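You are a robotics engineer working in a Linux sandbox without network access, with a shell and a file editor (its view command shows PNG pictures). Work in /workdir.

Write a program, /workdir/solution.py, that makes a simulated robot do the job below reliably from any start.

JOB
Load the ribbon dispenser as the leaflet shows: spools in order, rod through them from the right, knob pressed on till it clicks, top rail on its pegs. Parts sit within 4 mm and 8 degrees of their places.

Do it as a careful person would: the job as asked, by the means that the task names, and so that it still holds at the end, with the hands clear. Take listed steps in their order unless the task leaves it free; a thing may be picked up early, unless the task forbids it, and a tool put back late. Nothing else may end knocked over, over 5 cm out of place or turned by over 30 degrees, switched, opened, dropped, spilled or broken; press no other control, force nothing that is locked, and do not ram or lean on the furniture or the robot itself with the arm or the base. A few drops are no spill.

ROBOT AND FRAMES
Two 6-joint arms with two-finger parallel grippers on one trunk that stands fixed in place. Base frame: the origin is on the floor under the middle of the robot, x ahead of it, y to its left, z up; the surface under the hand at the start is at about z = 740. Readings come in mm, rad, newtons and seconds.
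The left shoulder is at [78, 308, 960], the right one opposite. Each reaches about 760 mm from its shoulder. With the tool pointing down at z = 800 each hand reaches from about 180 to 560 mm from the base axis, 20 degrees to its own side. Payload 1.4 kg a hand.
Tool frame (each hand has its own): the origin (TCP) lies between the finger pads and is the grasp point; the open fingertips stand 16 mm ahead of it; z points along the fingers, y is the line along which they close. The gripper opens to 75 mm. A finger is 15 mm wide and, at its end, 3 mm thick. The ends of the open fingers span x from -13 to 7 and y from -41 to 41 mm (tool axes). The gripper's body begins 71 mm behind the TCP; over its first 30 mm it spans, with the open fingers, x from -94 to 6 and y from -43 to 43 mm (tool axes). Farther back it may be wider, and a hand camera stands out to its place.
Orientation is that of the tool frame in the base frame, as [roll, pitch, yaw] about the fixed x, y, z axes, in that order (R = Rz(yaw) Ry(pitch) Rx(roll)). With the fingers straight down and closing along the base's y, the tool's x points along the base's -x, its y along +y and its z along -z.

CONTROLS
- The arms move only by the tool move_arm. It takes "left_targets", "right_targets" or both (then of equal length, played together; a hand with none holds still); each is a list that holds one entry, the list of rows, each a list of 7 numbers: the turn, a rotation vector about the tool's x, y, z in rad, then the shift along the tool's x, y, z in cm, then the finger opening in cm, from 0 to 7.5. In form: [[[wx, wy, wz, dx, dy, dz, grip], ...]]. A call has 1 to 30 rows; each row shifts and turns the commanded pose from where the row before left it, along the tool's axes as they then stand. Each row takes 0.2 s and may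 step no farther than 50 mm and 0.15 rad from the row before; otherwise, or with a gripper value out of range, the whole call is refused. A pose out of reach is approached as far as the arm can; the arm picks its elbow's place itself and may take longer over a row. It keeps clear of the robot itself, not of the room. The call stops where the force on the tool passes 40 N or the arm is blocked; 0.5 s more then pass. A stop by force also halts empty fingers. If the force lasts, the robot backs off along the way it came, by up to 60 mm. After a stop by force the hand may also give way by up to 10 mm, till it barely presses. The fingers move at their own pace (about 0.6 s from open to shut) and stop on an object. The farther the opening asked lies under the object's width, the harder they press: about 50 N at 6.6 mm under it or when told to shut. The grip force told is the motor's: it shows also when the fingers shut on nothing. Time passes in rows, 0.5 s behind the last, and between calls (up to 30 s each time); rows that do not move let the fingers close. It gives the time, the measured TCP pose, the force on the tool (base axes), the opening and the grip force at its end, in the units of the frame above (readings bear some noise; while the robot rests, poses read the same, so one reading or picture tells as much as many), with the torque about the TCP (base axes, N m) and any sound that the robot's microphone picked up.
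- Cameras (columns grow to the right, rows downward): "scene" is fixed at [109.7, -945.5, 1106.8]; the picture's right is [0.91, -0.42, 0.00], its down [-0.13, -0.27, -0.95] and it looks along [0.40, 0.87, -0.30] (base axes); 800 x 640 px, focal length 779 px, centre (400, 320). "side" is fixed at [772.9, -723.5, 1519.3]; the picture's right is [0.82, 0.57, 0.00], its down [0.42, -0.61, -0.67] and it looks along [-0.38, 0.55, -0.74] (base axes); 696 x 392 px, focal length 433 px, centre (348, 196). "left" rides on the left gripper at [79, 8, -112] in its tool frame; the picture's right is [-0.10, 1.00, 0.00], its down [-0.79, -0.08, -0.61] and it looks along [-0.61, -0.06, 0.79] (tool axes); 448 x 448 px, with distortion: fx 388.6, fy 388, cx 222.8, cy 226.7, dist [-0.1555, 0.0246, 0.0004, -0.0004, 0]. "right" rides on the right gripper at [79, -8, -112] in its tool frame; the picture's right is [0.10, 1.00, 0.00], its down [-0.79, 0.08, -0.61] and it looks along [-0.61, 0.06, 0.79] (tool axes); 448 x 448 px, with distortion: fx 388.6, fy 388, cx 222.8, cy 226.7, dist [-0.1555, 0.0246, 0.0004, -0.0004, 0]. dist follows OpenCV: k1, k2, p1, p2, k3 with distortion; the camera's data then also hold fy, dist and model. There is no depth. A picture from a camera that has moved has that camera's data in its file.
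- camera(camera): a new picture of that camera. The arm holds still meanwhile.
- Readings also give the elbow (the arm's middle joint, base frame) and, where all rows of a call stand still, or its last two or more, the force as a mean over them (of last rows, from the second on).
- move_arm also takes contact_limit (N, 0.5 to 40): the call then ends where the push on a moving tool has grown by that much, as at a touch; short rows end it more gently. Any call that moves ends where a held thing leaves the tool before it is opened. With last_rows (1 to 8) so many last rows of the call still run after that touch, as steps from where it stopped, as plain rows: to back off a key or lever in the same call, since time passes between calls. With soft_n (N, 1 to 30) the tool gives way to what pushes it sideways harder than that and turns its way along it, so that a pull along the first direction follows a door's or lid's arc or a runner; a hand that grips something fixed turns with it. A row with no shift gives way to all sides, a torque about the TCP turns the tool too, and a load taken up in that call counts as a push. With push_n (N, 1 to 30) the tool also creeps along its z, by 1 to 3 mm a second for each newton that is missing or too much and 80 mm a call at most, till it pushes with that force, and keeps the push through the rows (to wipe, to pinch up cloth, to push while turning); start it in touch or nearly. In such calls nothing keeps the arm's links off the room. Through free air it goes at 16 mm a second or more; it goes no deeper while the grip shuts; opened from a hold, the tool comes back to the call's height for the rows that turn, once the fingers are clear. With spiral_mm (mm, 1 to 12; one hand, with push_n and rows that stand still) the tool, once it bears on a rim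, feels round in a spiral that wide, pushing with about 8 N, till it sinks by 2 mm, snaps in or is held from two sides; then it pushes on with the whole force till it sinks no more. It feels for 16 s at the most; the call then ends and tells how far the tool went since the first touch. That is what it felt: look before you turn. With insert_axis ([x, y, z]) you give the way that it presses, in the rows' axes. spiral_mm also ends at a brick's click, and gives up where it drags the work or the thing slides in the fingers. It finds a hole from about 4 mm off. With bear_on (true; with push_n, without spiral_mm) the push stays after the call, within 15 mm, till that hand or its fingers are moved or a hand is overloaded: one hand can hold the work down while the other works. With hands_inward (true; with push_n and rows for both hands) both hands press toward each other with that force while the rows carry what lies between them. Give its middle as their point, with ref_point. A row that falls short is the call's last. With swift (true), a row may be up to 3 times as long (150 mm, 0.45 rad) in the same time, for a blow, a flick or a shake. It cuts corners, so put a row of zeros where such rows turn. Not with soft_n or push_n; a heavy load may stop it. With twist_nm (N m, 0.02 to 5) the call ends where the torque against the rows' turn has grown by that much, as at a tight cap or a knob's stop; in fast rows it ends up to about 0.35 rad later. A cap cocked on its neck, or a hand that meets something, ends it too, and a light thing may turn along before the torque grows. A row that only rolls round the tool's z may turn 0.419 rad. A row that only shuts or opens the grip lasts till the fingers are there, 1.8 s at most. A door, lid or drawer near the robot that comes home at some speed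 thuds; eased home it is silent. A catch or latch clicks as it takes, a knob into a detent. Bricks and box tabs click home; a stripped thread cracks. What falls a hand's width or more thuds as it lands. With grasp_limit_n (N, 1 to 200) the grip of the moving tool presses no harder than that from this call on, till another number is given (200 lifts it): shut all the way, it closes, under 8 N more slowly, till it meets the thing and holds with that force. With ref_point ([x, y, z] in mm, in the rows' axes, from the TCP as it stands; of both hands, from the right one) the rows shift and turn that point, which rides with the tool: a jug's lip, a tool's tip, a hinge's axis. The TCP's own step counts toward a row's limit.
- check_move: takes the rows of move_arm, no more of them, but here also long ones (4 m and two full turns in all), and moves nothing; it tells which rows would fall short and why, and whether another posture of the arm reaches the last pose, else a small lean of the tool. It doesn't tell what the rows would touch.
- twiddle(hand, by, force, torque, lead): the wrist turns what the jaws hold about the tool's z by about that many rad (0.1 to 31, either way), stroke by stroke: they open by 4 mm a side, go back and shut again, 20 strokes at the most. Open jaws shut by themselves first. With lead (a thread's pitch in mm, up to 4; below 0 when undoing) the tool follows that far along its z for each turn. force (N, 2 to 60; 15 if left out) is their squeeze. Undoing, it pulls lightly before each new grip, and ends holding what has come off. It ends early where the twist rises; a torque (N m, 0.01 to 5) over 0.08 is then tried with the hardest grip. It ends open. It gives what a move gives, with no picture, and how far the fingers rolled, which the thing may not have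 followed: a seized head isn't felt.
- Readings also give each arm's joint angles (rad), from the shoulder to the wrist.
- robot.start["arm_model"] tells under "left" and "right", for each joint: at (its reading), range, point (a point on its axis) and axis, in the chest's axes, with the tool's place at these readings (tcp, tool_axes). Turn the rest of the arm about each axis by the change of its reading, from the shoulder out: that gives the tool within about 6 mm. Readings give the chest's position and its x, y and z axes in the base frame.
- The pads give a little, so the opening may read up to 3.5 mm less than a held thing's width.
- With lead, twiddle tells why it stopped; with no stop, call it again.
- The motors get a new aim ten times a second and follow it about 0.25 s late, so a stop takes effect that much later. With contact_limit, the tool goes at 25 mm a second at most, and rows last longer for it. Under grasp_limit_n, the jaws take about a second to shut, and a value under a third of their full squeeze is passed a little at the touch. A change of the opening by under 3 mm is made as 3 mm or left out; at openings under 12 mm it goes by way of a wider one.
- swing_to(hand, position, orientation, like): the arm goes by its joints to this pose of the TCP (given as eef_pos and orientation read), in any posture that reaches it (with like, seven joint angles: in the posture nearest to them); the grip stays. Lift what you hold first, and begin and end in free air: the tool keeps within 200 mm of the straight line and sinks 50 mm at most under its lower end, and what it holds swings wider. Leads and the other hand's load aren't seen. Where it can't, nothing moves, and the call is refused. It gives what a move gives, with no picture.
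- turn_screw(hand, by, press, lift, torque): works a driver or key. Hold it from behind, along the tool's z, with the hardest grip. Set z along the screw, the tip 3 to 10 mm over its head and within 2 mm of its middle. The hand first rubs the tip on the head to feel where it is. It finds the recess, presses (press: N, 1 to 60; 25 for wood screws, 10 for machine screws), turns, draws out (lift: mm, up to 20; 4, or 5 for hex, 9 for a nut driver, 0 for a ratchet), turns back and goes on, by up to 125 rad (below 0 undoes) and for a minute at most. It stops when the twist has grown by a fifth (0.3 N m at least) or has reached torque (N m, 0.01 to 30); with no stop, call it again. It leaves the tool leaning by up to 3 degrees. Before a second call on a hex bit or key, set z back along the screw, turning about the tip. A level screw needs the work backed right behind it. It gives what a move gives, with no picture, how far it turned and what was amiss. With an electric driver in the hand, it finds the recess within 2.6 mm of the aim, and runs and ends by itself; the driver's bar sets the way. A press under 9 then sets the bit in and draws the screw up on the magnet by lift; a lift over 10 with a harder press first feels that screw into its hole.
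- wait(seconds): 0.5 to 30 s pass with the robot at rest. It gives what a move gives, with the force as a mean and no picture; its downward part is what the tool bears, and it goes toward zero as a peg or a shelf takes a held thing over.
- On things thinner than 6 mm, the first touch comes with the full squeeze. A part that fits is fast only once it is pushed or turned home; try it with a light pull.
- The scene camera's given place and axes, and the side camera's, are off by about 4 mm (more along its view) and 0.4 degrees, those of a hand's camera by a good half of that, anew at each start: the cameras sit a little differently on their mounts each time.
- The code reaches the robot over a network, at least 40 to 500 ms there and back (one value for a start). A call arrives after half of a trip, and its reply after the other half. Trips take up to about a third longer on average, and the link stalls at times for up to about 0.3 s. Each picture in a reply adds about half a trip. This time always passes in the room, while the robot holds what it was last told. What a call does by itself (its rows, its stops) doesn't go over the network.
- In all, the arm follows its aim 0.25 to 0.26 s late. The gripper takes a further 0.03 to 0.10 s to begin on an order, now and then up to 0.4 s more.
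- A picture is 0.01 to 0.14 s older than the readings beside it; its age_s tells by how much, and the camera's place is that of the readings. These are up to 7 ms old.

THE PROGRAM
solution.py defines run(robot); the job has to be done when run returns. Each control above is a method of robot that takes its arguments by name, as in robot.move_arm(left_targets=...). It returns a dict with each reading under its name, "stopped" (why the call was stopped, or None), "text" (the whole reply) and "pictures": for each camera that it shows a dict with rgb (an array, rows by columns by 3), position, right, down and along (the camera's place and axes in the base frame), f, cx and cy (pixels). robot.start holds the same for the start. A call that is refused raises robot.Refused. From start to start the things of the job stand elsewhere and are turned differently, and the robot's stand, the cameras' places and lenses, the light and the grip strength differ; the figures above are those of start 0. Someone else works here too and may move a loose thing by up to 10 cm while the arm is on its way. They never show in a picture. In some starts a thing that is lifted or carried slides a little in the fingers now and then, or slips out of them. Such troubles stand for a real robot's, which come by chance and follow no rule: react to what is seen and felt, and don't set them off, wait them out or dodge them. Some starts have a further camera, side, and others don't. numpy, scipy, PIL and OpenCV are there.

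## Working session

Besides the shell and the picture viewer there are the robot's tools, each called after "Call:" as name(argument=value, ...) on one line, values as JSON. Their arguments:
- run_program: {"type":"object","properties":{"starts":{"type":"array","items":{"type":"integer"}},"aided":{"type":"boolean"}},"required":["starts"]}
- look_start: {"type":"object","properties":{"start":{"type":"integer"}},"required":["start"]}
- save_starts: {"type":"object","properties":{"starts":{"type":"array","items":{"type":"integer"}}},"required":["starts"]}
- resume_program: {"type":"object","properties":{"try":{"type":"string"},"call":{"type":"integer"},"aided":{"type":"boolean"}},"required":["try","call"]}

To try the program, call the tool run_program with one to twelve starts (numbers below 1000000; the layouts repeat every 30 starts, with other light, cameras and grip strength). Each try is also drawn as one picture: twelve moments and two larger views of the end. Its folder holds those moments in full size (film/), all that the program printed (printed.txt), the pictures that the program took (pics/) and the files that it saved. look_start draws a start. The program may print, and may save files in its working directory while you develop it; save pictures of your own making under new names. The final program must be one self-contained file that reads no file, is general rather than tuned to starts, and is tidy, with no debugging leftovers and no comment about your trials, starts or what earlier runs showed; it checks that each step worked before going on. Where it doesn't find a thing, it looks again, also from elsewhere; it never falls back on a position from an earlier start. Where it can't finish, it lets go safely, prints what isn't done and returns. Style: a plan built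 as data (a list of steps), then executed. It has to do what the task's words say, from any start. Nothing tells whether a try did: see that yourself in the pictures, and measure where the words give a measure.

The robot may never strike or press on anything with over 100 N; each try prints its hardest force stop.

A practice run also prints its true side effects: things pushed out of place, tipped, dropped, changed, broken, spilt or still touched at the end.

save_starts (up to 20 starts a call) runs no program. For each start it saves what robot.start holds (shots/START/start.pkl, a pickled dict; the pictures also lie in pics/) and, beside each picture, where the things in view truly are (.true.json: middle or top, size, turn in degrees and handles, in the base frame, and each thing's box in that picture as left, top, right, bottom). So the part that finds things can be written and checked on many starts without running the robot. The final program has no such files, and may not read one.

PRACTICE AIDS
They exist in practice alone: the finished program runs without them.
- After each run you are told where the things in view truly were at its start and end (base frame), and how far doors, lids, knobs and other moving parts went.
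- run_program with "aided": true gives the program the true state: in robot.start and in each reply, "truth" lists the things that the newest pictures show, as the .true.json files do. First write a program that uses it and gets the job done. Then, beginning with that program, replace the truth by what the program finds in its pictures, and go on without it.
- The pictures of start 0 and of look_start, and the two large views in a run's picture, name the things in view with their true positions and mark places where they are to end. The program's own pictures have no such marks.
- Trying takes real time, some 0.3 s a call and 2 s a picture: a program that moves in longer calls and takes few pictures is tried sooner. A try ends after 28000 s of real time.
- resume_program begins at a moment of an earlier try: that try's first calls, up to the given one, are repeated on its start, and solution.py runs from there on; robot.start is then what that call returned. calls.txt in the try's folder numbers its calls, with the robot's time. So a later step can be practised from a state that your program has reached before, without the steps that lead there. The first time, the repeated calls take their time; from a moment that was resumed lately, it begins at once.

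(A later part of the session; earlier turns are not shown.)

```bash
cd /workdir && cat src/d_job.py src/e_plan.py src/z_debug.py tools/dev.sh tools/build.sh
```

```text
# -------------------------------------------------------------------------------------------- the bench

ORDER = ("red", "black", "pink", "green", "white", "blue")
SPOOLS = {colour: spool_model(colour) for colour in (*ORDER, "yellow")}
PARTS = (DISPENSER, ROD, KNOB, RAIL, *SPOOLS.values())


class Bench:
    """The two arms, the fixed camera and where the parts were last seen."""

    def __init__(self, robot):
        self.robot, self.arms, self.places = robot, [], {}

    def scene(self):
        view = View(self.robot.camera(camera="scene")["pictures"]["scene"])
        view.T = self.scene_pose
        view.balance()
        return view

    def others(self, model):
        """All parts but this one, as they may hide it."""
        places = {**self.places, **{arm.held: arm.T @ arm.in_hand for arm in self.arms if arm.held}}
        return [(other.shapes, T) for other, T in places.items() if other is not model]

    def note(self, model, fit):
        """Keeps a sure fit as the part's place, turned the way round that it was; tells whether it was sure."""
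        if fit.sure:
            before = yaw_of(self.places.get(model, np.eye(4)))
            self.places[model] = flat_pose(*fit.T[:3, 3], before + wrapped(yaw_of(fit.T) - before, model.turn_span))
        return fit.sure

    def follow(self, model, views):
        """Measures the part at or near its last place; tells whether it is there."""
        place, others = self.places[model], self.others(model)
        fit = measure(model, views, place, others=others)
        if fit.support < 0.65 or not fit.sure:
            fit = max(fit, find(model, views, model.stances, place[:2, 3], (110, 110), others), key=lambda f: f.merit)
        return self.note(model, fit)

    def survey(self, models):
        """Looks over the whole board with both hands and the fixed camera for the parts."""
        views = []
        for x, y, yaws in ((-70, 320, (90, 0, -90)), (70, 300, (0,)), (50, 190, (90, 45)), (0, 45, (90,))):
            play({arm: arm.route(sight(arm, (x, y * arm.side, 0), 300, -arm.side * DEG * np.array(yaws)))
                  for arm in self.arms})
            views += [arm.look() for arm in self.arms]
        views.append(self.scene())
        missing = [model.name for model in models
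                   if not self.note(model, find(model, views, model.stances, np.zeros(2), BOARD_HALF))]
        if missing:
            raise Trouble(f"can't find the {', the '.join(missing)}")

    def park(self, *arms):
        """Takes the hands up and aside; on the left, where the wall is, no farther than the board reaches."""
        left_end = apply(self.board, BOARD_HALF[1] * Y)[1]
        play({arm: arm.route(inverse(self.board) @ hand_pose((290, min(420 * arm.side, left_end), 930), 0))
              for arm in arms})


def sight(arm, spot, distance, yaws):
    """A pose within reach from which the arm's camera sees the spot."""
    slants = ((10, 0), (20, 0), (0, 0), (15, 15), (15, -15), (-10, 0), (30, 0), (30, 30), (30, -30))
    return arm.first_in_reach(view_pose(spot, distance, yaw, tilt * DEG, lean * DEG)
                              for tilt, lean in slants for yaw in yaws)


def rolled(T, grasp):
    """The hand's poses for a grasp on a round part at T, from upright on to ever more leaning."""
    return (T @ pose(R=turn(-Y * lean * DEG)) @ grasp for lean in (0, 8, 15, -8, 22, -15, 30))


def take(bench, arm, model, choose, width, force):
    """Looks at the part from close by, grips it at the pose that choose gives for its place, and lifts it."""
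    for _ in range(4):
        place = bench.places[model]
        grasp = choose(place)
        arm.go(arm.above(grasp @ pose(-40 * Z), grasp[2, 3] + 65))
        if not bench.follow(model, [arm.look()]):
            bench.survey([model])
        elif norm(gap(place, bench.places[model]) * AS_MM / (1, 1, 1, 4, 4, 4)) < 8:
            break
    else:
        raise Trouble(f"the {model.name} isn't where it was seen")
    grasp = bench.places[model] @ inverse(place) @ grasp
    arm.move(shifted(grasp, 10 * Z))
    arm.settle(grasp)
    if not bench.note(model, measure(model, [arm.look()], bench.places[model], others=bench.others(model))):
        raise Trouble(f"the {model.name} doesn't show between the fingers")
    arm.in_hand = inverse(arm.T) @ bench.places[model]
    arm.in_hand[1, 3] = 0
    arm.set_grip(0, grasp_limit_n=force)
    if not width - 5 < arm.opening < width + 2:
        raise Trouble(f"the fingers closed to {arm.opening:.0f} mm on the {model.name}, not to {width:.0f}")
    arm.held = model


def check_hold(bench, arm, views, freedom):
    """Measures anew how the held part sits in the hand."""
    fit = measure(arm.held, views, arm.T @ arm.in_hand, freedom, axes=arm.T[:3, :3], others=bench.others(arm.held))
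    if not fit.sure:
        raise Trouble(f"the {arm.held.name} doesn't show in the hand")
    arm.in_hand = inverse(arm.T) @ fit.T


def let_go(bench, arm, opening=OPEN):
    if arm.held:
        bench.places[arm.held], arm.held = arm.T @ arm.in_hand, None
    arm.set_grip(opening)


# -------------------------------------------------------------------------------------------- the steps

SPOOL_GRASPS = [tip_pose((0, 2.6, -8), -90 * DEG), *[tip_pose((0, 0, -8), -90 * DEG, 22 * DEG)] * 4,
                tip_pose((0, 1, -6), -90 * DEG, 32 * DEG)]
ROD_GRASP = tip_pose((0, -99, -8), -90 * DEG, -10 * DEG)
KNOB_GRASP = tip_pose((0, -0.5, -3), -90 * DEG, 30 * DEG)
RAIL_GRASP = tip_pose((0, 0, -4), 90 * DEG)


def get_bearings(bench):
    view = View(bench.robot.camera(camera="scene")["pictures"]["scene"])
    told, board = view.T, find_board(view)
    if board is None:
        raise Trouble("the board doesn't show")
    view.T = inverse(board) @ told
    doubt = carried(view.eye) @ np.diag(np.square([8, 8, 4, 0.01, 0.01, 0.02])) @ carried(view.eye).T
    pose_from_grid(view, doubt + np.diag(np.square([4, 4, 4, 0.005, 0.005, 0.005])))
    board, bench.scene_pose = told @ inverse(view.T), view.T
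    bench.board = flat_pose(*board[:2, 3], BOARD_TOP, yaw_of(board))
    bench.left, bench.right = bench.arms = [Arm(bench.robot, name, bench.board) for name in ("left", "right")]
    for arm in bench.arms:
        arm.mount = camera_mount(View(bench.robot.start["pictures"][arm.name]), arm.mount, arm.opening)
    bench.survey(PARTS)


def seat(dispenser, slot):
    return dispenser @ pose((0, (2.5 - slot) * SLOT_PITCH, AXIS_HEIGHT))


def room_around(bench, T, half):
    """How far the nearest other part stays from a rectangle at T."""
    points = np.vstack([apply(inverse(T) @ place, model.surface[0]) for model, place in bench.places.items()
                        if model is not DISPENSER])
    return np.linalg.norm(np.maximum(np.abs(points[:, :2]) - half, 0), axis=1).min()


def workable(bench, D, spare=0.0):
    """Whether both hands can do all their work on a dispenser at D, with so many mm to spare."""
    def within(arm, *poses):
        return arm.reaches(*(shifted(T, spare * way) for T in poses for way in ((X - Y, Y - X) if spare else (X,))))

    def spool_poses(slot, height):
        lean = pose(R=turn(-Y * 15 * DEG))
        return [shifted(seat(D, slot) @ lean @ SPOOL_GRASPS[slot], rise * Z) for rise in (0, height)]

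    return (abs(yaw_of(D)) < 8 * DEG and room_around(bench, D, (40, 95)) > 20 + spare
            and within(bench.left, *spool_poses(0, 70), *spool_poses(5, 55))
            and within(bench.left, D @ pose((0, 110, AXIS_HEIGHT)) @ KNOB_GRASP)
            and within(bench.right, *(D @ pose((0, y, AXIS_HEIGHT)) @ ROD_GRASP for y in (20, -225)))
            and within(bench.right, *(D @ pose(z * Z) @ RAIL_GRASP for z in (78, 105))))


def work_place(bench):
    handy = apply(inverse(bench.board), (370, -90, BOARD_TOP))
    places = sorted((flat_pose(x, y, 0) for x in range(-100, 41, 15) for y in range(-45, 76, 15)),
                    key=lambda T: norm(T[:3, 3] - handy))
    for spare in (8.0, 3.0, 0.0):
        for T in places:
            if workable(bench, T, spare):
                return T
    raise Trouble("there is no place for the dispenser that both hands reach")


def divider_grasps(arm, D):
    """Grasps across the three middle dividers, in the dispenser's frame, that the arm reaches."""
    for side in (0, np.pi):
        grasps = (flat_pose(0, 0, 0, side) @ tip_pose((-2, 0, 22), 0, tilt * DEG) for tilt in (0, 15, 30))
        yield from [grasp for grasp in grasps if arm.reaches(D @ grasp, D @ grasp @ pose(-50 * Z))][:1]


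def label_shows(view, D):
    """Whether the side of the dispenser that faces the camera has the red lettering in its middle."""
    spots = np.mgrid[40:41, -55:56, 3:11].reshape(3, -1).T * (np.sign(apply(inverse(D), view.eye)[0]), 1, 1)
    uv, ok = view.project(apply(D, spots))
    if ok.mean() < 0.8:
        raise Trouble("the dispenser's side is out of view")
    redness, aside = np.log(view.pick(view.rgb, uv) + 10) @ REDNESS[:, 0], np.abs(spots[:, 1])
    return redness[ok & (aside < 17)].mean() - np.median(redness[ok & (aside > 22)]) > 0.07


def look_at_dispenser(bench):
    """Measures the dispenser from one of its long sides and finds out which side is its front."""
    arm = bench.right
    for _ in range(3):
        D = bench.places[DISPENSER]
        yaw = wrapped(yaw_of(D) - 0.4, np.pi) + 0.4
        arm.go(sight(arm, apply(D, 15 * Z), 260, (yaw, wrapped(yaw + np.pi))))
        view = arm.look()
        if not bench.follow(DISPENSER, [view]):
            bench.survey([DISPENSER])
        elif norm(gap(D, bench.places[DISPENSER]) * AS_MM / (1, 1, 1, 2, 2, 2)) < 20:
            D = bench.places[DISPENSER]
            if label_shows(view, D) != (apply(inverse(D), view.eye)[0] < 0):
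                D = bench.places[DISPENSER] = D @ flat_pose(0, 0, 0, np.pi)
            return D
    raise Trouble("the dispenser isn't where it was seen")


def carry_plan(bench, D, goal):
    """A grasp, and the dispenser's way to the goal or as far round toward it as the wrist turns."""
    arm, plans = bench.right, []
    middles = sorted((flat_pose(x, y, 0) for x in range(-60, 61, 20) for y in range(-40, 61, 20)),
                     key=lambda T: norm(T[:3, 3] - goal[:3, 3]) - 8 * min(room_around(bench, T, (0, 0)), 130))
    for grasp, middle, way_round in ((g, m, w) for g in divider_grasps(arm, D) for m in middles[:2] for w in (1, -1)):
        whole = way_round * (-way_round * yaw_of(D) % (2 * np.pi))
        way = [D]
        for yaw in yaw_of(D) + np.linspace(0, whole, int(abs(whole) / 0.25) + 2):
            if not arm.reaches(flat_pose(*middle[:2, 3], 16, yaw) @ grasp):
                break
            way.append(flat_pose(*middle[:2, 3], 0, yaw))
        else:
            way += [goal] * arm.reaches(goal @ grasp, goal @ pose(60 * Z) @ grasp)
        plans.append((10 * abs(yaw_of(way[-1])) + (way[-1] is not goal) + 0.01 * len(way), grasp, way))
    if not plans:
        raise Trouble("the dispenser is out of reach")
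    return min(plans, key=lambda plan: plan[0])[1:]


def set_up_dispenser(bench):
    arm = bench.right
    bench.park(bench.left)
    for _ in range(4):
        D = look_at_dispenser(bench)
        if workable(bench, D):
            return bench.park(arm)
        grasp, way = carry_plan(bench, D, work_place(bench))
        take(bench, arm, DISPENSER, lambda T: T @ grasp, 57, 30)
        arm.move(shifted(arm.T, 18 * Z), step=8)
        arm.move(*(shifted(T, 18 * Z) @ grasp for T in way[1:]), step=30)
        arm.move(way[-1] @ grasp, step=4)
        let_go(bench, arm)
    raise Trouble("the dispenser doesn't get to face the robot")


def load_spool(bench, colour, slot):
    arm, spool, grasp = bench.left, SPOOLS[colour], SPOOL_GRASPS[slot]
    if arm.held is not spool:
        take(bench, arm, spool, lambda T: arm.first_in_reach(rolled(T, grasp), 45), 50, 18)
        arm.in_hand = arm.in_hand @ pose(R=turn(Y * rotvec(grasp[:3, :3] @ arm.in_hand[:3, :3])[1]).T)
    target = seat(bench.places[DISPENSER], slot)
    lean = inverse(target) @ arm.first_in_reach(rolled(target, inverse(arm.in_hand)), 55) @ arm.in_hand

    def hand(aside, rise):
        return seat(bench.places[DISPENSER], slot) @ pose((0, aside, rise)) @ lean @ inverse(arm.in_hand)

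    def offset():
        return apply(inverse(seat(bench.places[DISPENSER], slot)), (arm.T @ arm.in_hand)[:3, 3])

    aside = (-8, -4, -4, -4, -4, 2)[slot]
    for rise in (65, 20):
        if rise > 20:
            arm.go(arm.above(hand(aside, rise), 0))
        else:
            arm.move(hand(aside, 26), step=12)
            arm.settle(hand(0, rise))
        view = arm.look()
        check_hold(bench, arm, [view], [3, 0.5, 3, 0.02, 0.06, 0.02])
        if not bench.follow(DISPENSER, [view]):
            raise Trouble("the dispenser isn't where it was seen")
    for aside in (1.2, 2.2, 0.0, 3.0):
        arm.settle(hand(aside, 18), within=0.9)
        arm.ease(hand(aside - 1, 8), step=1.0)
        log("enter", aside, offset())
        if offset()[2] < 12:
            break
    else:
        raise Trouble(f"the {spool.name} stays on top of a divider")
    arm.ease(hand(0, 4 if slot == 5 else 1), step=3)
    log("seated", offset())
    let_go(bench, arm, 64)
    arm.grip = OPEN
    arm.move(shifted(arm.T, (0, -2 if slot == 0 else 0, 45)), step=15)
    view = arm.look()
    fit = measure(spool, [view], seat(bench.places[DISPENSER], slot), others=bench.others(spool))
    log("placed", gap(seat(bench.places[DISPENSER], slot), fit.T) * U, fit.support, fit.merit)
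    bench.places[spool] = fit.T


def on_axis(bench, y):
    return bench.places[DISPENSER] @ pose((0, y, AXIS_HEIGHT))


def in_dispenser(bench, arm, point=(0, 0, 0)):
    """Where a point of the held part is, in the dispenser's frame."""
    return apply(inverse(bench.places[DISPENSER]) @ arm.T @ arm.in_hand, point)


def insert_rod(bench):
    arm, watcher = bench.right, bench.left

    def hand(tip):
        return on_axis(bench, tip - ROD_TIP) @ inverse(arm.in_hand)

    bench.park(watcher)
    take(bench, arm, ROD, lambda T: arm.first_in_reach(rolled(T, ROD_GRASP), 45), 21.4, 60)
    arm.in_hand = arm.in_hand @ pose(R=turn(Y * rotvec(ROD_GRASP[:3, :3] @ arm.in_hand[:3, :3])[1]).T)
    arm.go(hand(-PLATE_OUTSIDE - 25))
    D = bench.places[DISPENSER]
    watcher.go(sight(watcher, apply(D, (0, -110, 40)), 270, DEG * np.array([-30, -45, -15, -60])))
    arm.settle(hand(-PLATE_OUTSIDE - 25))
    views = [arm.look(), watcher.look(), bench.scene()]
    check_hold(bench, arm, views, [3, 0.5, 3, 0.02, 0.05, 0.02])
    bench.follow(DISPENSER, views[:2])
    watcher.go(sight(watcher, apply(D, (0, 80, 30)), 230, DEG * np.array([-45, -60, -30, -90])))
    arm.settle(hand(-PLATE_OUTSIDE - 6))
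    for tip in (-70, -10, 60, 95, 108):
        arm.ease(hand(tip), step=4)
        log("rod", tip, in_dispenser(bench, arm, Y * ROD_TIP), in_dispenser(bench, arm, Y * ROD_GRIP), arm.force)
        bench.follow(DISPENSER, [watcher.look()])


def press_knob(bench):
    arm, holder = bench.left, bench.right

    def hand(face):
        return on_axis(bench, face + 10) @ inverse(arm.in_hand)

    take(bench, arm, KNOB, lambda T: arm.first_in_reach(rolled(T, KNOB_GRASP), 45), 22, 12)
    arm.move(shifted(arm.T, 20 * Z), step=8)
    log("soft", arm.opening)
    arm.set_grip(0, grasp_limit_n=60)
    arm.in_hand = arm.in_hand @ pose(R=turn(Y * rotvec(KNOB_GRASP[:3, :3] @ arm.in_hand[:3, :3])[1]).T)
    arm.go(shifted(hand(125), 25 * Z))
    view = arm.look()
    check_hold(bench, arm, [view], [3, 0.5, 3, 0.02, 0.06, 0.02])
    bench.follow(DISPENSER, [view])
    arm.move(hand(120), step=10)
    arm.settle(hand(114))
    view = arm.look()
    check_hold(bench, arm, [view], [3, 0.5, 3, 0.02, 0.06, 0.02])
    arm.settle(hand(112))
    targets = {arm: hand(97), holder: holder.T}
    aims = dict(targets)
    for k in range(14):
        text = play({a: a.shaken(a.line(T, 2), 2.0) for a, T in aims.items()})
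        log("press", k, in_dispenser(bench, arm, -10 * Y), in_dispenser(bench, holder, ROD_TIP * Y), arm.force, holder.force)
        for a, T in targets.items():
            miss = gap(a.T, T)
            log("   ", a.name, miss * U, gap(T, aims[a]) * U, (a.goal - a.joints) / DEG)
            aims[a] = nudged(aims[a], 0.7 * miss * (1, 0, 1, 1, 1, 1) - np.r_[3 * a.side * Y, 0, 0, 0])
        if k % 3 == 0:
            arm.look()
        if "click" in text:
            break
    arm.look()
    play({a: a.shaken(a.line(a.T, 2), 2.0) for a in aims})
    log("relaxed", in_dispenser(bench, arm, -10 * Y), in_dispenser(bench, holder, ROD_TIP * Y), arm.force, holder.force)
    let_go(bench, arm, 45)
    let_go(bench, holder, 45)
    arm.move(shifted(arm.T, (0, 15, 50)))
    holder.move(shifted(holder.T, (0, -5, 60)))
    arm.look()
    arm.grip = holder.grip = OPEN


def fit_rail(bench):
    arm, watcher = bench.right, bench.left

    def hand(height):
        return bench.places[DISPENSER] @ pose(height * Z) @ inverse(arm.in_hand)

    bench.park(watcher)
    take(bench, arm, RAIL, lambda T: T @ RAIL_GRASP, 28, 40)
    arm.go(hand(103))
    watcher.go(sight(watcher, apply(bench.places[DISPENSER], (0, 90, 70)), 200, DEG * np.array([-45, -60, -30, -90])))
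    arm.settle(hand(97))
    views = [arm.look(), watcher.look()]
    check_hold(bench, arm, views, [3, 0.5, 3, 0.02, 0.05, 0.02])
    bench.follow(DISPENSER, views)
    arm.settle(hand(94), within=0.5)
    log("rail", in_dispenser(bench, arm, Y * PEG_PLACE), in_dispenser(bench, arm, -Y * PEG_PLACE))
    for height in (85, 76):
        arm.ease(hand(height), step=1.0)
        log("rail", in_dispenser(bench, arm, Y * PEG_PLACE), in_dispenser(bench, arm, -Y * PEG_PLACE), arm.force)
        views = [arm.look(), watcher.look()]
        check_hold(bench, arm, views, [3, 0.5, 3, 0.02, 0.05, 0.02])
    let_go(bench, arm, 50)
    arm.move(shifted(arm.T, 40 * Z))
    arm.grip = OPEN
    bench.park(*bench.arms)


# --------------------------------------------------------------------------------------------- the plan

@dataclass
class Step:
    name: str
    action: object
    arguments: tuple = ()
    tries: int = 1


PLAN = [
    Step("find the parts", get_bearings),
    Step("turn the dispenser to face the robot", set_up_dispenser),
    *(Step(f"load the {colour} spool", load_spool, (colour, slot)) for slot, colour in enumerate(ORDER)),
    Step("push the rod through", insert_rod),
    Step("press the knob on", press_knob),
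    Step("put the rail on its pegs", fit_rail),
]


def say(*words):
    print(*words)


def attempt(bench, step):
    for _ in range(step.tries):
        try:
            step.action(bench, *step.arguments)
            return True
        except Trouble as trouble:
            say(f"{step.name}: {trouble}")
    return False


def carry_out(bench, steps):
    for index, step in enumerate(steps):
        if not attempt(bench, step):
            say("Not done:", "; ".join(step.name for step in steps[index:]))
            return
    checkpoint(bench, len(PLAN))


def run(robot):
    carry_out(Bench(robot), PLAN)


import pickle,traceback,base64,zlib,io,time
np.set_printoptions(precision=2,suppress=True,linewidth=170)
U=np.array([1,1,1,57.3,57.3,57.3])
SAVED=[];NOW=[0,0];RESUME=None
def log(*a):
    with open('log.txt','a') as f: print('%d/%.0f'%tuple(NOW),*[('%.2f'%x if isinstance(x,float) else x) for x in a],file=f)
class Proxy:
    def __init__(s,r):s.r=r;s.start=r.start;s.Refused=r.Refused
    def __getattr__(s,n):
        def f(**k):
            NOW[0]+=1;r=getattr(s.r,n)(**k);NOW[1]=r.get('time',NOW[1])
            if n!='camera':
                for l in r['text'].split('\n'):
                    if not l.startswith(('time','left_','right_','chest','left joints','right joints')):log('  TEXT',l)
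                if r.get('stopped'):log('  STOPPED',r['stopped'])
            return r
        return f
def keep(v,tag=''):
    pickle.dump(dict(v.__dict__,maps={},rgb=v.rgb.astype('u1'),tag=tag,fits=None),open('v%03d.pkl'%len(SAVED),'wb'));v.k=len(SAVED);SAVED.append(tag)
_look=Arm.look
def look(self):
    b=self.T;t=self.told;v=_look(self);v.hand=self.T;v.opening=self.opening;v.mount=self.mount;keep(v,self.name)
    log(' look',v.k,self.name,v.on_grid,(gap(b,self.T)*U).round(1),'creep %.1f'%norm(gap(t,self.told)[:3]),'at',self.T[:3,3].round(),'grip',self.opening);return v
Arm.look=look
_scene=Bench.scene
def scene(self):
    v=_scene(self);keep(v,'scene');log(' scene',v.k);return v
Bench.scene=scene
_measure=measure;DEPTH=[0]
def record(m,views,f):
    with open('fits.pkl','ab') as o:pickle.dump((m.name,[v.k for v in views],f.T,f.support,f.merit),o)
def measure(m,views,guess,*a,**o):
    f=_measure(m,views,guess,*a,**o)
    if not DEPTH[0]:log('  fit',m.name,(gap(guess,f.T)*U).round(1),'sup',f.support,'merit',float(f.merit),'n',f.points);record(m,views,f)
    return f
_find=find
def find(m,views,*a,**o):
    DEPTH[0]+=1;f=_find(m,views,*a,**o);DEPTH[0]-=1
    log('  FIND',m.name,f.T[:3,3].round(1),'yaw',float(yaw_of(f.T)/DEG),'sup',f.support,'merit',float(f.merit));record(m,views,f);return f
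_tinit=Trouble.__init__
def tinit(self,*a):_tinit(self,*a);self.logged=False
Trouble.__init__=tinit
CLASSES={c.__name__:c for c in(Bench,Arm,Chain,Calibration)}
class Pk(pickle.Pickler):
    def persistent_id(s,o):
        if isinstance(o,Proxy):return 'robot'
        if isinstance(o,Model):return 'm:'+o.name
        if isinstance(o,type) and o.__name__ in CLASSES:return 'c:'+o.__name__
def unpk(b,robot):
    class Up(pickle.Unpickler):
        def persistent_load(s,i):return robot if i=='robot' else CLASSES[i[2:]] if i[0]=='c' else {m.name:m for m in PARTS}[i[2:]]
    return Up(io.BytesIO(b)).load()
def checkpoint(bench,k):
    with open('c%d.pkl'%k,'wb') as f:Pk(f).dump(bench)
    open('c%d.txt'%k,'w').write(str(NOW[0]))
_attempt=attempt
_ease=Arm.ease
_play=play
def play(aims,**o):
    t=_play(aims,**o)
    with open('moves.txt','a') as f:
        for a in aims:print(NOW[0],a.name,len(aims[a]),(gap(a.calibration.forward(a.goal)[0],a.T)*U).round(1),'F',a.force,file=f)
    return t
def ease(self,target,*a,**o):
    _ease(self,target,*a,**o)
    with open('ease.txt','a') as f:print(NOW[0],self.name,a,o,(gap(target,self.T)*U).round(1),'q',((self.joints-self.goal)/DEG).round(2),'bias',(self.bias/DEG).round(2),file=f)
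Arm.ease=ease
def attempt(bench,step):
    k=PLAN.index(step);checkpoint(bench,k);log('STEP',k,step.name,'real %.0f'%(time.time()-T0));return _attempt(bench,step)
_print=print
def say(*a):log('SAY',*a);_print(*a)
_run=run;T0=time.time()
def run(robot):
    robot=Proxy(robot)
    if RESUME is None:_run(robot)
    else:
        k,NOW[0],data=RESUME;bench=unpk(zlib.decompress(base64.b64decode(data)),robot);carry_out(bench,PLAN[k:])
    log('END real %.0f'%(time.time()-T0))
#!/bin/bash
# dev.sh [RUN STEP] [extra.py]: debug build, optionally resuming at a checkpoint
cd /workdir; : > tmp/resume.py
if [ -d "runs/$1" ] && [ -n "$1" ]; then python3 - "$1" "$2" <<'PY'
import sys,base64,zlib
r,k=sys.argv[1:];n=int(open(f'runs/{r}/c{k}.txt').read())
open('tmp/resume.py','w').write('RESUME=(%s,%d,%r)\n'%(k,n,base64.b64encode(zlib.compress(open(f'runs/{r}/c{k}.pkl','rb').read()))))
print('resume',r,'call',n)
PY
shift; shift; fi
tools/build.sh src/z_debug.py tmp/resume.py "$@"
#!/bin/bash
# usage: build.sh [extra files]  -> /workdir/solution.py and /workdir/tools/lib.py
cd /workdir; cat src/[a-e]_*.py > tools/lib.py; cat tools/lib.py "$@" > solution.py; python3 -m py_compile solution.py
```

```bash
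cd /workdir && cat src/b_vision.py
```

```text
# ------------------------------------------------------------------------------ the parts and the hand

BOARD_HALF = np.array([160.0, 380.0])
BOARD_TOP = 746.0
GRID = 25.4

AXIS_HEIGHT = 40.6
PLATE_INSIDE, PLATE_OUTSIDE, PLATE_TOP = 79.5, 91.5, 74.0
PEG_PLACE, PEG_TOP = 85.5, 87.0
SLOT_PITCH, DIVIDER_TOP = 27.0, 30.0
SPOOL_RADIUS = 25.0
ROD_TIP, ROD_SHOULDER, ROD_GRIP = 110.0, -90.0, -101.0

ALL_CHANNELS = np.eye(3, dtype=np.float32)
REDNESS = np.float32([[1.0], [-0.5], [-0.5]])


@dataclass(eq=False)
class Model:
    """A part, with its long axis along y.  Its edges are sought in the given mix of colour channels."""
    name: str
    shapes: list
    colour: str
    spacing: float
    channels: np.ndarray = field(default_factory=lambda: ALL_CHANNELS)
    turn_step: float = 12 * DEG
    lift: float = 2.0
    height: float = 0.0
    turn_span: float = np.pi

    @property
    def stances(self):
        return [flat_pose(0, 0, self.height, yaw) for yaw in np.arange(0, self.turn_span - 0.01, self.turn_step)]

    @cached_property
    def surface(self):
        """Points on the coloured shapes, their normals and their colours."""
        patches = [(points, normals, [shape.colour] * len(points)) for shape in self.shapes if shape.colour
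                   for points, normals in shape.surface(2 * self.spacing)]
        return [np.concatenate(part) for part in zip(*patches)]


def spool_model(colour):
    shapes = [Round((0, 0, 0), 1, 19.2, 23.5, colour, rims=())]
    for side in (-1, 1):
        shapes += [Round((0, side * 10.35, 0), 1, 1.4, SPOOL_RADIUS, "wood"),
                   Round((0, side * 11.06, 0), 1, 0, 22.5, "wood", drawn=False),
                   Round((0, side * 11.06, 0), 1, 0, 7.8)]
    return Model(f"{colour} spool", shapes, colour, 3.5, turn_step=30 * DEG, height=27.0)


def dispenser_model():
    shapes = [Box((-40, -95, 0), (40, 95, 13.6), "cream")]
    shapes += [Box((-29.8, k * SLOT_PITCH - 1.35, 13.6), (29.8, k * SLOT_PITCH + 1.35, 29.6), "wood")
               for k in range(-2, 3)]
    for side in (-1, 1):
        near, far = sorted((side * PLATE_INSIDE, side * PLATE_OUTSIDE))
        shapes += [Box((-31.9, near, 13.6), (31.9, far, 73.8), "cream"),
                   Round((0, side * PEG_PLACE, 79), 2, 10, 3, rims=()),
                   Round((0, near, AXIS_HEIGHT), 1, 0, 9.5), Round((0, far, AXIS_HEIGHT), 1, 0, 9.5),
                   Round((side * 18, 0, 18), 1, 2 * PLATE_INSIDE, 4, "wood", rims=())]
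    return Model("dispenser", shapes, "cream", 5.0, lift=0.3)


DISPENSER = dispenser_model()
ROD = Model("rod", [Round((0, -99, 0), 1, 18, 10.7, "black"), Round((0, 3, 0), 1, 186, 4, "wood", rims=()),
                    Round((0, 104, 0), 1, 8, 2.8, "wood", rims=()), Round((0, 109.6, 0), 1, 0, 1.7),
                    Round((0, -110, 0), 1, 0, 8.5)], "wood", 3.0, turn_step=6 * DEG, height=20.0, turn_span=2 * np.pi)
KNOB = Model("knob", [Round((0, 0, 0), 1, 17.5, 11, "red"), Round((0, -10, 0), 1, 0, 7.5, "red", drawn=False),
                      Round((0, 10, 0), 1, 0, 7.5, "red", drawn=False)], "red", 2.0, REDNESS, 30 * DEG, height=16.5)
RAIL = Model("rail", [Box((-14, -98, -4.5), (14, 98, 4.5), "red"), Round((0, -PEG_PLACE, 4.5), 2, 0, 3.5),
                      Round((0, PEG_PLACE, 4.5), 2, 0, 3.5)], "red", 3.0, REDNESS, height=11.4)

# A finger's outline as its hand's camera sees it, from the wedge round the tip to the back of the finger:
# tool x, distance outward from the gripping face, tool z.
FINGER = np.array([(-60, 2.6, -41), (-41.0, 1.75, -24.1), (-26.8, 0.8, -8.7), (-19.4, 0.3, -1.2),
                   (-12.7, 0.2, 7.0), (-5.2, 0.25, 15.5), (5.5, 0.2, 15.9), (6.3, 2.8, 14.9), (6.3, 5.3, 2.2),
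                   (6.3, 8.5, -14.0), (6.3, 10.3, -19.0), (6.3, 15.1, -30.6), (6.3, 21.8, -45.8),
                   (6.3, 27, -57), (6.3, 27, -75), (-40, 3, -70)])


def finger(side, opening):
    return FINGER * (1, side, 1) + side * opening / 2 * Y


@dataclass
class FingerEnds:
    opening: float
    drawn: bool = True
    colour: str = None

    def edges(self, eye, spacing):
        for side in (-1, 1):
            corners = finger(side, self.opening)[1:13]
            for a, b in zip(corners, corners[1:]):
                share = spread(0, 1, spacing / norm(b - a))[:, None]
                yield a + share * (b - a), np.tile(unit(b - a), (len(share), 1))

    def blocks(self, points, eye):
        return np.zeros(len(points), bool)


# ------------------------------------------------------------------------------------------- pictures

# log(R/G) and log(B/G) against the board's grey, their spreads, and the range of log brightness.
COLOURS = {
    "cream": (0.09, -0.13, 0.06, 0.07, -0.9, 9), "wood": (0.22, -0.32, 0.08, 0.11, -1.2, 9),
    "red": (1.2, 0.06, 0.4, 0.2, -9, 9), "pink": (0.43, 0.08, 0.13, 0.1, -0.45, 9),
    "green": (-0.32, -0.46, 0.18, 0.18, -9, 9), "blue": (-0.23, 0.42, 0.15, 0.18, -9, 9),
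    "yellow": (0.24, -1.15, 0.15, 0.35, -9, 9), "white": (0.06, -0.07, 0.07, 0.08, 0.1, 9),
    "black": (0.09, -0.05, 0.09, 0.1, -9, -0.3),
}


class View:
    """A picture with its camera.  T is the camera's pose, first as told and then in the board's frame."""

    def __init__(self, picture):
        self.rgb = np.asarray(picture["rgb"], np.float32)
        self.size = np.array(self.rgb.shape[1::-1])
        self.focal = np.array([picture["f"], picture.get("fy", picture["f"])], float)
        self.centre = np.array([picture["cx"], picture["cy"]]) - 0.5
        self.dist = np.array(picture.get("dist", np.zeros(5)), float)
        axes = np.array([picture["right"], picture["down"], picture["along"]]).T
        self.T = pose(picture["position"], turn(rotvec(axes)))
        self.clear = np.ones(self.rgb.shape[:2], bool)
        self.grey = np.log([140.0, 140.0, 140.0])
        self.maps = {}

    @property
    def eye(self):
        return self.T[:3, 3]

    def pixels(self, local):
        x, y = (local[..., k] / np.maximum(local[..., 2], 1) for k in (0, 1))
        k1, k2, p1, p2, k3 = self.dist
        r = np.minimum(x * x + y * y, 1.5)
        radial = 1 + r * (k1 + r * (k2 + r * k3))
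        return np.stack([x * radial + 2 * p1 * x * y + p2 * (r + 2 * x * x),
                         y * radial + p1 * (r + 2 * y * y) + 2 * p2 * x * y], -1) * self.focal + self.centre

    def project(self, points):
        """The pixels of points, and which of them lie in the picture and clear of the camera's own hand."""
        local = (points - self.eye) @ self.T[:3, :3]
        uv = self.pixels(local)
        inside = (local[..., 2] > 30) & (uv > 4).all(-1) & (uv < self.size - 5).all(-1)
        return uv, inside & self.pick(self.clear, uv)

    def pick(self, image, uv):
        at = np.clip(uv + 0.5, 0, self.size - 1).astype(int)
        return image[at[..., 1], at[..., 0]]

    def rays(self, uv):
        K = np.array([[self.focal[0], 0, self.centre[0]], [0, self.focal[1], self.centre[1]], [0, 0, 1]])
        flat = cv2.undistortPointsIter(np.asarray(uv, float).reshape(-1, 1, 2), K, self.dist, None, None,
                                       (cv2.TERM_CRITERIA_COUNT, 12, 0))[:, 0]
        return np.c_[flat, np.ones(len(flat))]

    def mask_hand(self, mount, opening):
        """Marks the pixels that the camera's own hand covers."""
        covered = np.zeros(self.clear.shape, np.uint8)
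        body = np.array([(x, y, z) for x, z in ((-8, -52), (20, -100)) for y in np.linspace(-70, 70, 8)])
        body[8:] = body[:7:-1]
        for outline in (finger(-1, opening), finger(1, opening), body):
            cv2.fillPoly(covered, [np.round(self.pixels(apply(inverse(mount), outline))).astype(np.int32)], 1)
        self.clear = cv2.dilate(covered, np.ones((9, 9))) == 0

    def balance(self):
        """Takes the board's colour as the reference for all others."""
        spots = np.mgrid[-150:151:8, -370:371:8, 0:1].reshape(3, -1).T
        uv, ok = self.project(spots)
        if ok.sum() > 30:
            logs = np.log(self.pick(cv2.blur(self.rgb, (3, 3)), uv[ok]) + 10)
            tint = logs - logs.mean(1, keepdims=True)
            bluest = tint[:, 2] - tint[:, 0] >= np.percentile(tint[:, 2] - tint[:, 0], 50)
            self.grey = np.median(tint[bluest], 0) + np.percentile(logs[bluest].mean(1), 60)
            self.maps = {}

    def likeness(self, colour):
        """How much each pixel looks like the named colour, from 0 to 1."""
        if colour not in self.maps:
            logs = np.log(cv2.GaussianBlur(self.rgb, (0, 0), 0.8) + 10) - self.grey
            a, b, spread_a, spread_b, darkest, brightest = COLOURS[colour]
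            level = logs.mean(2)
            far = (((logs[..., 0] - logs[..., 1] - a) / spread_a) ** 2
                   + ((logs[..., 2] - logs[..., 1] - b) / spread_b) ** 2
                   + ((level - np.clip(level, darkest, brightest)) / 0.12) ** 2)
            self.maps[colour] = (1 / (1 + (far / 2.5) ** 3)).astype(np.float32)
        return self.maps[colour]


# ------------------------------------------------------------------- a camera's pose from the board's grid

def grid_marks(view):
    """Points on thin, faintly bright lines, and the lines' directions there."""
    level = np.log(view.rgb.mean(2) + 20)
    angles = np.arange(12) * np.pi / 12
    rows, columns = np.mgrid[-10:11, -10:11]
    ridge, offset = [], []
    for c, s in zip(np.cos(angles), np.sin(angles)):
        kernel = np.exp(-(columns * c + rows * s) ** 2 / 1.6 - (rows * c - columns * s) ** 2 / 32)
        smooth = cv2.filter2D(level, -1, kernel / kernel.sum(), borderType=cv2.BORDER_REPLICATE)
        a, b, near_a, near_b = (cv2.warpAffine(smooth, np.float32([[1, 0, -d * c], [0, 1, -d * s]]),
                                               level.shape[::-1], borderMode=cv2.BORDER_REPLICATE)
                                for d in (3, -3, 1, -1))
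        ridge.append(smooth - (a + b) / 2 - np.abs(a - b) / 2)
        offset.append((near_a - near_b) / 2 / np.maximum(2 * smooth - near_a - near_b, 1e-6))
    ridge = np.array(ridge)
    best = ridge.argmax(0)
    offset = np.take_along_axis(np.array(offset), best[None], 0)[0]
    soft = cv2.GaussianBlur(view.rgb, (0, 0), 1.5)
    plain = cv2.morphologyEx(np.log(soft.mean(2) + 20), cv2.MORPH_GRADIENT, np.ones((7, 7))) < 0.22
    grain = cv2.blur(np.abs(cv2.GaussianBlur(level, (0, 0), 0.8) - cv2.GaussianBlur(level, (0, 0), 2)), (21, 21))
    ok = ((ridge.max(0) > np.clip(1.6 * grain, 0.012, 0.024)) & (np.abs(offset) < 0.6) & plain & view.clear
          & (np.ptp(soft, axis=2) < 0.25 * (soft.max(2) + 10)))
    ok[:5] = ok[-5:] = ok[:, :5] = ok[:, -5:] = False
    _, labels, stats, _ = cv2.connectedComponentsWithStats(ok.astype(np.uint8))
    v, u = np.nonzero(ok & (stats[:, 2:4].max(1) >= 9)[labels])
    best = best[v, u]
    before, top, after = (ridge[(best + k) % 12, v, u] for k in (-1, 0, 1))
    angle = angles[best] + np.pi / 24 * (after - before) / np.maximum(2 * top - before - after, 1e-6)
    across = np.c_[np.cos(angles[best]), np.sin(angles[best])]
    return np.c_[u, v] + offset[v, u, None] * across, np.c_[-np.sin(angle), np.cos(angle)]


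def level_with_grid(T, planes):
    """Turns the camera till the planes through its marks hold the grid's two directions."""
    for scale in (0.15, 0.1, 0.07, 0.05, 0.04, 0.03, 0.03):
        normals = planes @ T[:3, :3].T
        family = np.abs(normals[:, :2]).argmin(1)
        error = normals[np.arange(len(normals)), family]
        J, weight = np.cross(normals, np.eye(3)[family]), 1 / (1 + (error / scale) ** 2) ** 2
        step = -np.linalg.solve(J.T @ (J * weight[:, None]) + 0.3 * np.eye(3), J.T @ (weight * error))
        T = nudged(T, np.r_[0, 0, 0, step])
    return T


def phase_with_grid(T, rays, family):
    """Sets the camera's height and shift so that the marks fall on grid lines."""
    heights, trials = T[2, 3] + np.arange(-25, 25, 1.5), []
    for lean in np.mgrid[0:1, 0:1, 0:1, -1:2, -1:2, 0:1].reshape(6, -1).T * 0.01:
        leaned = nudged(T, lean)
        way = rays @ leaned[:3, :3].T
        slope = way[np.arange(len(way)), family] / -way[:, 2]
        waves = np.array([np.exp(2j * np.pi / GRID * heights[:, None] * slope[family == k]).sum(1) for k in (0, 1)])
        best = np.abs(waves).sum(0).argmax()
        shift = wrapped(-np.angle(waves[:, best]) / (2 * np.pi) * GRID - T[:2, 3], GRID)
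        trials.append((np.abs(waves[:, best]).sum(), shifted(leaned, np.r_[shift, heights[best] - T[2, 3]])))
    return max(trials, key=lambda trial: trial[0])[1]


def snap_to_grid(view, T, rays, family, prior, information):
    """Least squares of the marks against the grid; gives the pose, its information and the marks that agree."""
    index = np.arange(len(rays))
    for scale in (4, 3, 2, 1.5, 1, 0.7, 0.7, 0.7):
        way = rays @ T[:3, :3].T
        reach = -T[2, 3] / way[:, 2]
        normal = np.eye(3)[family]
        normal[:, 2] = -way[index, family] / way[:, 2]
        pixel = view.focal[0] / reach / np.linalg.norm(normal, axis=1)
        error = wrapped(T[family, 3] + way[index, family] * reach, GRID) * pixel
        J = np.c_[normal, np.cross(way * reach[:, None], normal)] * pixel[:, None]
        weight = 0.5 / (1 + (error / scale) ** 2) ** 2
        H = J.T @ (J * weight[:, None]) + information
        T = nudged(T, np.linalg.solve(H, information @ gap(T, prior) - J.T @ (weight * error)))
    return T, H, np.abs(error) < 1


def outline_points(inset):
    """Points round the board, inset from its edge, and the axis that each one's edge lies across."""
    points, across = [], []
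    for axis in (0, 1):
        for side in (-1, 1):
            along = spread(25 - BOARD_HALF[1 - axis], BOARD_HALF[1 - axis] - 25, 8)[:, None]
            points.append(side * (BOARD_HALF[axis] - inset) * np.eye(3)[axis] + along * np.eye(3)[1 - axis])
            across += [axis] * len(along)
    return np.vstack(points), np.array(across)


def outline_votes(view, shifts):
    """For each shift of the board, which points of its outline show dark board inside and light table outside."""
    level = cv2.GaussianBlur(view.rgb.mean(2), (0, 0), 1)
    (inner, inner_ok), (outer, outer_ok) = (view.project(outline_points(inset)[0] + shifts[:, None])
                                            for inset in (5, -9))
    inner, outer = view.pick(level, inner), view.pick(level, outer)
    return inner_ok & outer_ok & (outer > 1.3 * inner) & (inner > 45)


def pose_from_grid(view, covariance):
    """Corrects view.T by the grid.  Gives the covariance left, or None where too little of the grid shows."""
    prior, information = view.T, np.linalg.inv(covariance)
    uv, direction = grid_marks(view)
    if len(uv) < 120:
        return None
    rays = view.rays(uv)
    planes = unit(np.cross(rays, view.rays(uv + direction)))
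    fits = []
    for afresh in (False, True):
        T = level_with_grid(prior, planes) if afresh else prior
        normals, way = np.abs(planes @ T[:3, :3].T), rays @ T[:3, :3].T
        spots = T[:2, 3] - way[:, :2] * T[2, 3] / np.minimum(way[:, 2:], -0.1)
        usable = (normals[:, :2].min(1) < 0.15) & (way[:, 2] < -0.25) & (np.abs(spots) < BOARD_HALF + 20).all(1)
        family = normals[usable, :2].argmax(1)
        if usable.sum() < 100:
            continue
        if afresh:
            T = phase_with_grid(T, rays[usable], family)
        T, H, agree = snap_to_grid(view, T, rays[usable], family, T, 0.05 * information)
        if agree.mean() > 0.55 and min(agree[family == k].sum() for k in (0, 1)) > 25:
            fits.append((agree.sum(), T, H, rays[usable], family))
        if agree.mean() > 0.85 and fits:
            break
    if not fits:
        return None
    _, view.T, H, rays, family = max(fits, key=lambda fit: fit[0])
    cells = GRID * np.mgrid[-2:3, -2:3, 0:1].reshape(3, -1).T
    misses = gap(prior, view.T) + np.c_[cells, 0 * cells]
    doubt = np.einsum("ij,jk,ik->i", misses, np.linalg.inv(covariance + np.linalg.inv(H)), misses)
    cell = cells[(doubt - np.minimum(outline_votes(view, -cells).sum(1), 200) / 2).argmin()]
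    T, H, agree = snap_to_grid(view, shifted(view.T, cell), rays, family, prior, information)
    view.T = T if agree.mean() > 0.5 else prior
    return np.linalg.inv(H) if agree.mean() > 0.5 else None


def find_board(view):
    """The board's pose in the base frame from a fixed camera's picture, or None."""
    told, trials = view.T, []
    shifts = np.mgrid[250:620:6, -350:250:6, 0:1].reshape(3, -1).T
    across = outline_points(0)[1]
    for yaw in np.arange(-12, 13, 1.5) * DEG:
        frame = flat_pose(0, 0, BOARD_TOP, yaw)
        view.T = inverse(frame) @ told
        votes = outline_votes(view, shifts)
        score = np.sqrt(votes[:, across == 0].sum(1)) + np.sqrt(votes[:, across == 1].sum(1))
        trials.append((score.max(), frame @ pose(shifts[score >= score.max() - 0.05].mean(0))))
    view.T = told
    score, board = max(trials, key=lambda trial: trial[0])
    return board if score > 9 else None


# ---------------------------------------------------------------------------------- finding and measuring

def thinned(points, count):
    return points[np.linspace(0, len(points) - 1, min(count, len(points))).astype(int)]


def colour_samples(model, eye):
    """Points that should show each of the model's colours to this eye, and points beside the model."""
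    points, normals, colours = model.surface
    facing, alone = (unit(eye - points) * normals).sum(1), [(model.shapes, np.eye(4))]
    front = thinned(np.nonzero(facing > 0.3)[0], 260)
    beside = thinned((points + 6 * normals)[np.abs(facing) < 0.5], 160)
    shown = ~hidden(np.vstack([points[front], beside + 300 * unit(beside - eye)]), eye, alone)
    front, beside = front[shown[:len(front)]], beside[shown[len(front):]]
    groups = {None: beside, **{colour: points[front[colours[front] == colour]] for colour in set(colours[front])}}
    return {colour: thinned(part, 45) for colour, part in groups.items() if len(part)}


def colour_scores(model, views, R, centres, others=()):
    """How well the model, turned by R and put at each of the centres, matches the colours in the views."""
    sums, counts = {}, {}
    probes = thinned(centres, 20)[:, None] + thinned(model.surface[0], 30) @ R.T
    for view in views:
        if not view.project(probes)[1].any():
            continue
        for colour, points in colour_samples(model, (view.eye - centres.mean(0)) @ R).items():
            spots = (centres[:, None] + points @ R.T).astype(np.float32)
            uv, ok = view.project(spots)
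            ok &= ~hidden(spots[0], view.eye, others)
            sums[colour] = sums.get(colour, 0) + (view.pick(view.likeness(colour or model.colour), uv) * ok).mean(1)
            counts[colour] = counts.get(colour, 0) + ok.mean(1)
    shares = {colour: sums[colour] / np.maximum(counts[colour], 0.6) for colour in sums}
    beside = shares.pop(None, 0)
    if not shares:
        return np.zeros(len(centres))
    return np.prod(list(shares.values()), axis=0) ** (1 / len(shares)) * (1 - 0.8 * beside)


def search(model, views, stances, middle, half, step):
    """The places within half of middle where the model, in one of the stances, best matches the colours."""
    spots = np.array([(middle[0] + x, middle[1] + y, 0) for x in spread(-half[0], half[0], step)
                      for y in spread(-half[1], half[1], step)])
    hits, seen = np.zeros(len(spots)), np.zeros(len(spots))
    for view in views:
        uv, ok = view.project(spots + stances[0][2, 3] * Z)
        hits += ok * view.pick(cv2.dilate(view.likeness(model.colour), np.ones((21, 21))), uv)
        seen += ok
    spots = spots[hits >= 0.4 * np.maximum(seen, 0.1 * (len(spots) > 200))]
    tiles = np.floor((spots[:, :2] - middle[:2] + 60) / 120) @ (1, 100)
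    trials = []
    for tile in np.unique(tiles):
        for stance in stances:
            centres = spots[tiles == tile] + stance[2, 3] * Z
            scores = colour_scores(model, views, stance[:3, :3], centres)
            trials += [(scores[k], pose(centres[k], stance[:3, :3])) for k in np.argsort(-scores)[:12]]
    peaks = []
    for _, T in sorted(trials, key=lambda trial: -trial[0]):
        if len(peaks) < 6 and all(norm(gap(T, peak) * (1, 1, 1, 40, 40, 40)) > 2.2 * step for peak in peaks):
            peaks.append(T)
    return peaks


def edge_offsets(view, image, uv, normals, reach):
    """How far along each normal the picture's nearest clear edge lies, and whether there is one."""
    steps = np.arange(-reach - 1, reach + 1.01, 0.5)
    profile = 0
    for aside in (-1, 0, 1):
        at = ((uv + aside * normals[:, ::-1] * (1, -1))[:, None] + steps[:, None] * normals[:, None]).astype("f4")
        profile = profile + np.atleast_3d(cv2.remap(image, at[..., 0], at[..., 1], cv2.INTER_LINEAR)) / 3
    slope = np.linalg.norm(profile[:, 2:] - profile[:, :-2], axis=2)
    before, top, after = slope[:, :-2], slope[:, 1:-1], slope[:, 2:]
    merit = ((top >= after) & (top > before) & (top > 8)) * np.minimum(top, 40)
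    merit = merit * np.exp(-1.5 * (steps[2:-2] / reach) ** 2)
    best = (np.arange(len(uv)), merit.argmax(1))
    fraction = (after - before)[best] / 4 / np.maximum((2 * top - before - after)[best], 1e-3)
    return steps[2:-2][best[1]] + fraction, merit[best] > 0


@dataclass
class Fit:
    T: np.ndarray
    support: float
    points: int
    merit: float = 0.0

    @property
    def sure(self):
        return self.merit >= 0.25 or (self.support >= 0.75 and self.points >= 50)


def fit_edges(model, views, guess, freedom, axes=np.eye(3), others=(), reach=8):
    """Moves the model from the guess till its edges lie on those in the views.

    freedom tells how far the guess may be off along and about the given axes; others may hide the model.
    """
    basis = np.kron(np.eye(2), axes)
    information = basis @ np.diag(1 / np.square(freedom)) @ basis.T
    images = [view.rgb @ model.channels for view in views]
    T, error, count = guess, np.zeros(0), 0
    for span in [r for r in (16, 12, 8, 6, 4, 3, 2, 2) if r <= reach]:
        rows, offsets, count = [], [], 0
        for view, image in zip(views, images):
            eye = apply(inverse(T), view.eye)
            points, tangents = (np.vstack(part) for part in zip(
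                *(edge for shape in model.shapes if shape.drawn for edge in shape.edges(eye, model.spacing))))
            points, tangents = apply(T, points), tangents @ T[:3, :3].T
            uv, ok = view.project(points)
            ok &= ~hidden(points, view.eye, [(model.shapes, T), *others])
            if ok.any():
                points, uv = points[ok], uv[ok]
                normals = unit(view.project(points + 0.1 * tangents[ok])[0] - uv)[:, ::-1] * (1, -1)
                pull = np.stack([((view.project(points + 0.1 * e)[0] - uv) * normals).sum(1) for e in np.eye(3)], 1)
                offset, found = edge_offsets(view, image, uv, normals, span)
                rows.append(10 * np.c_[pull, np.cross(points - T[:3, 3], pull)][found])
                offsets.append(offset[found])
                count += ok.sum()
        if not rows:
            return Fit(guess, 0.0, 0)
        J, offset, step = np.vstack(rows), np.concatenate(offsets), np.zeros(6)
        for scale in np.array([1.0, 0.6, 0.4, 0.3, 0.3]) * span:
            weight = 0.5 / (1 + ((offset - J @ step) / scale) ** 2) ** 2
            step = np.linalg.solve(J.T @ (J * weight[:, None]) + information,
                                   J.T @ (weight * offset) + information @ gap(T, guess))
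        T, error = nudged(T, step), offset - J @ step
    return Fit(T, float((np.abs(error) < 1).sum() / max(count, 1)), int(count))


def measure(model, views, guess, freedom=None, others=(), **options):
    """Fits the model near the guess, by default as standing on the board, and rates the fit by the colours too."""
    fit = fit_edges(model, views, guess, freedom or [8, 8, model.lift, 0.005, 0.005, 0.15], others=others, **options)
    fit.merit = fit.support * colour_scores(model, views, fit.T[:3, :3], fit.T[None, :3, 3], others)[0]
    return fit


def find(model, views, stances, middle, half, others=()):
    """The best fit of the model in one of the stances within half of middle."""
    fits, step = [Fit(stances[0], 0.0, 0)], 2 * model.spacing
    peaks = search(model, views, stances, middle, half, step)
    if len(stances) <= 6:
        fits += [measure(model, views, shifted(stance, peak[:3, 3] * (1, 1, 0)), others=others)
                 for stance in stances for peak in peaks[:1]]
    for peak in peaks:
        finer = [nudged(peak, np.r_[0, 0, 0, Z * k * model.turn_step / 4]) for k in range(-2, 3)]
        for guess in search(model, views, finer, peak[:3, 3], (step, step), step / 3)[:1]:
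            fits.append(measure(model, views, guess, others=others))
    return max(fits, key=lambda fit: fit.merit)


def camera_mount(view, told, opening):
    """Where a hand's camera truly sits in its tool frame, from the outline of the fingers; or None."""
    placed, clear = view.T, view.clear
    view.T, view.clear = told, np.ones_like(clear)
    model = Model("fingers", [FingerEnds(opening)], "black", 1.0)
    fits = [fit_edges(model, [view], pose(shift), [4, 4, 4, 0.003, 0.003, 0.003], reach=12)
            for shift in np.vstack([np.zeros(3), 4 * np.eye(3), -4 * np.eye(3)])]
    view.T, view.clear = placed, clear
    best = max(fits, key=lambda fit: fit.support)
    return inverse(best.T) @ told if best.support > 0.6 else None
```

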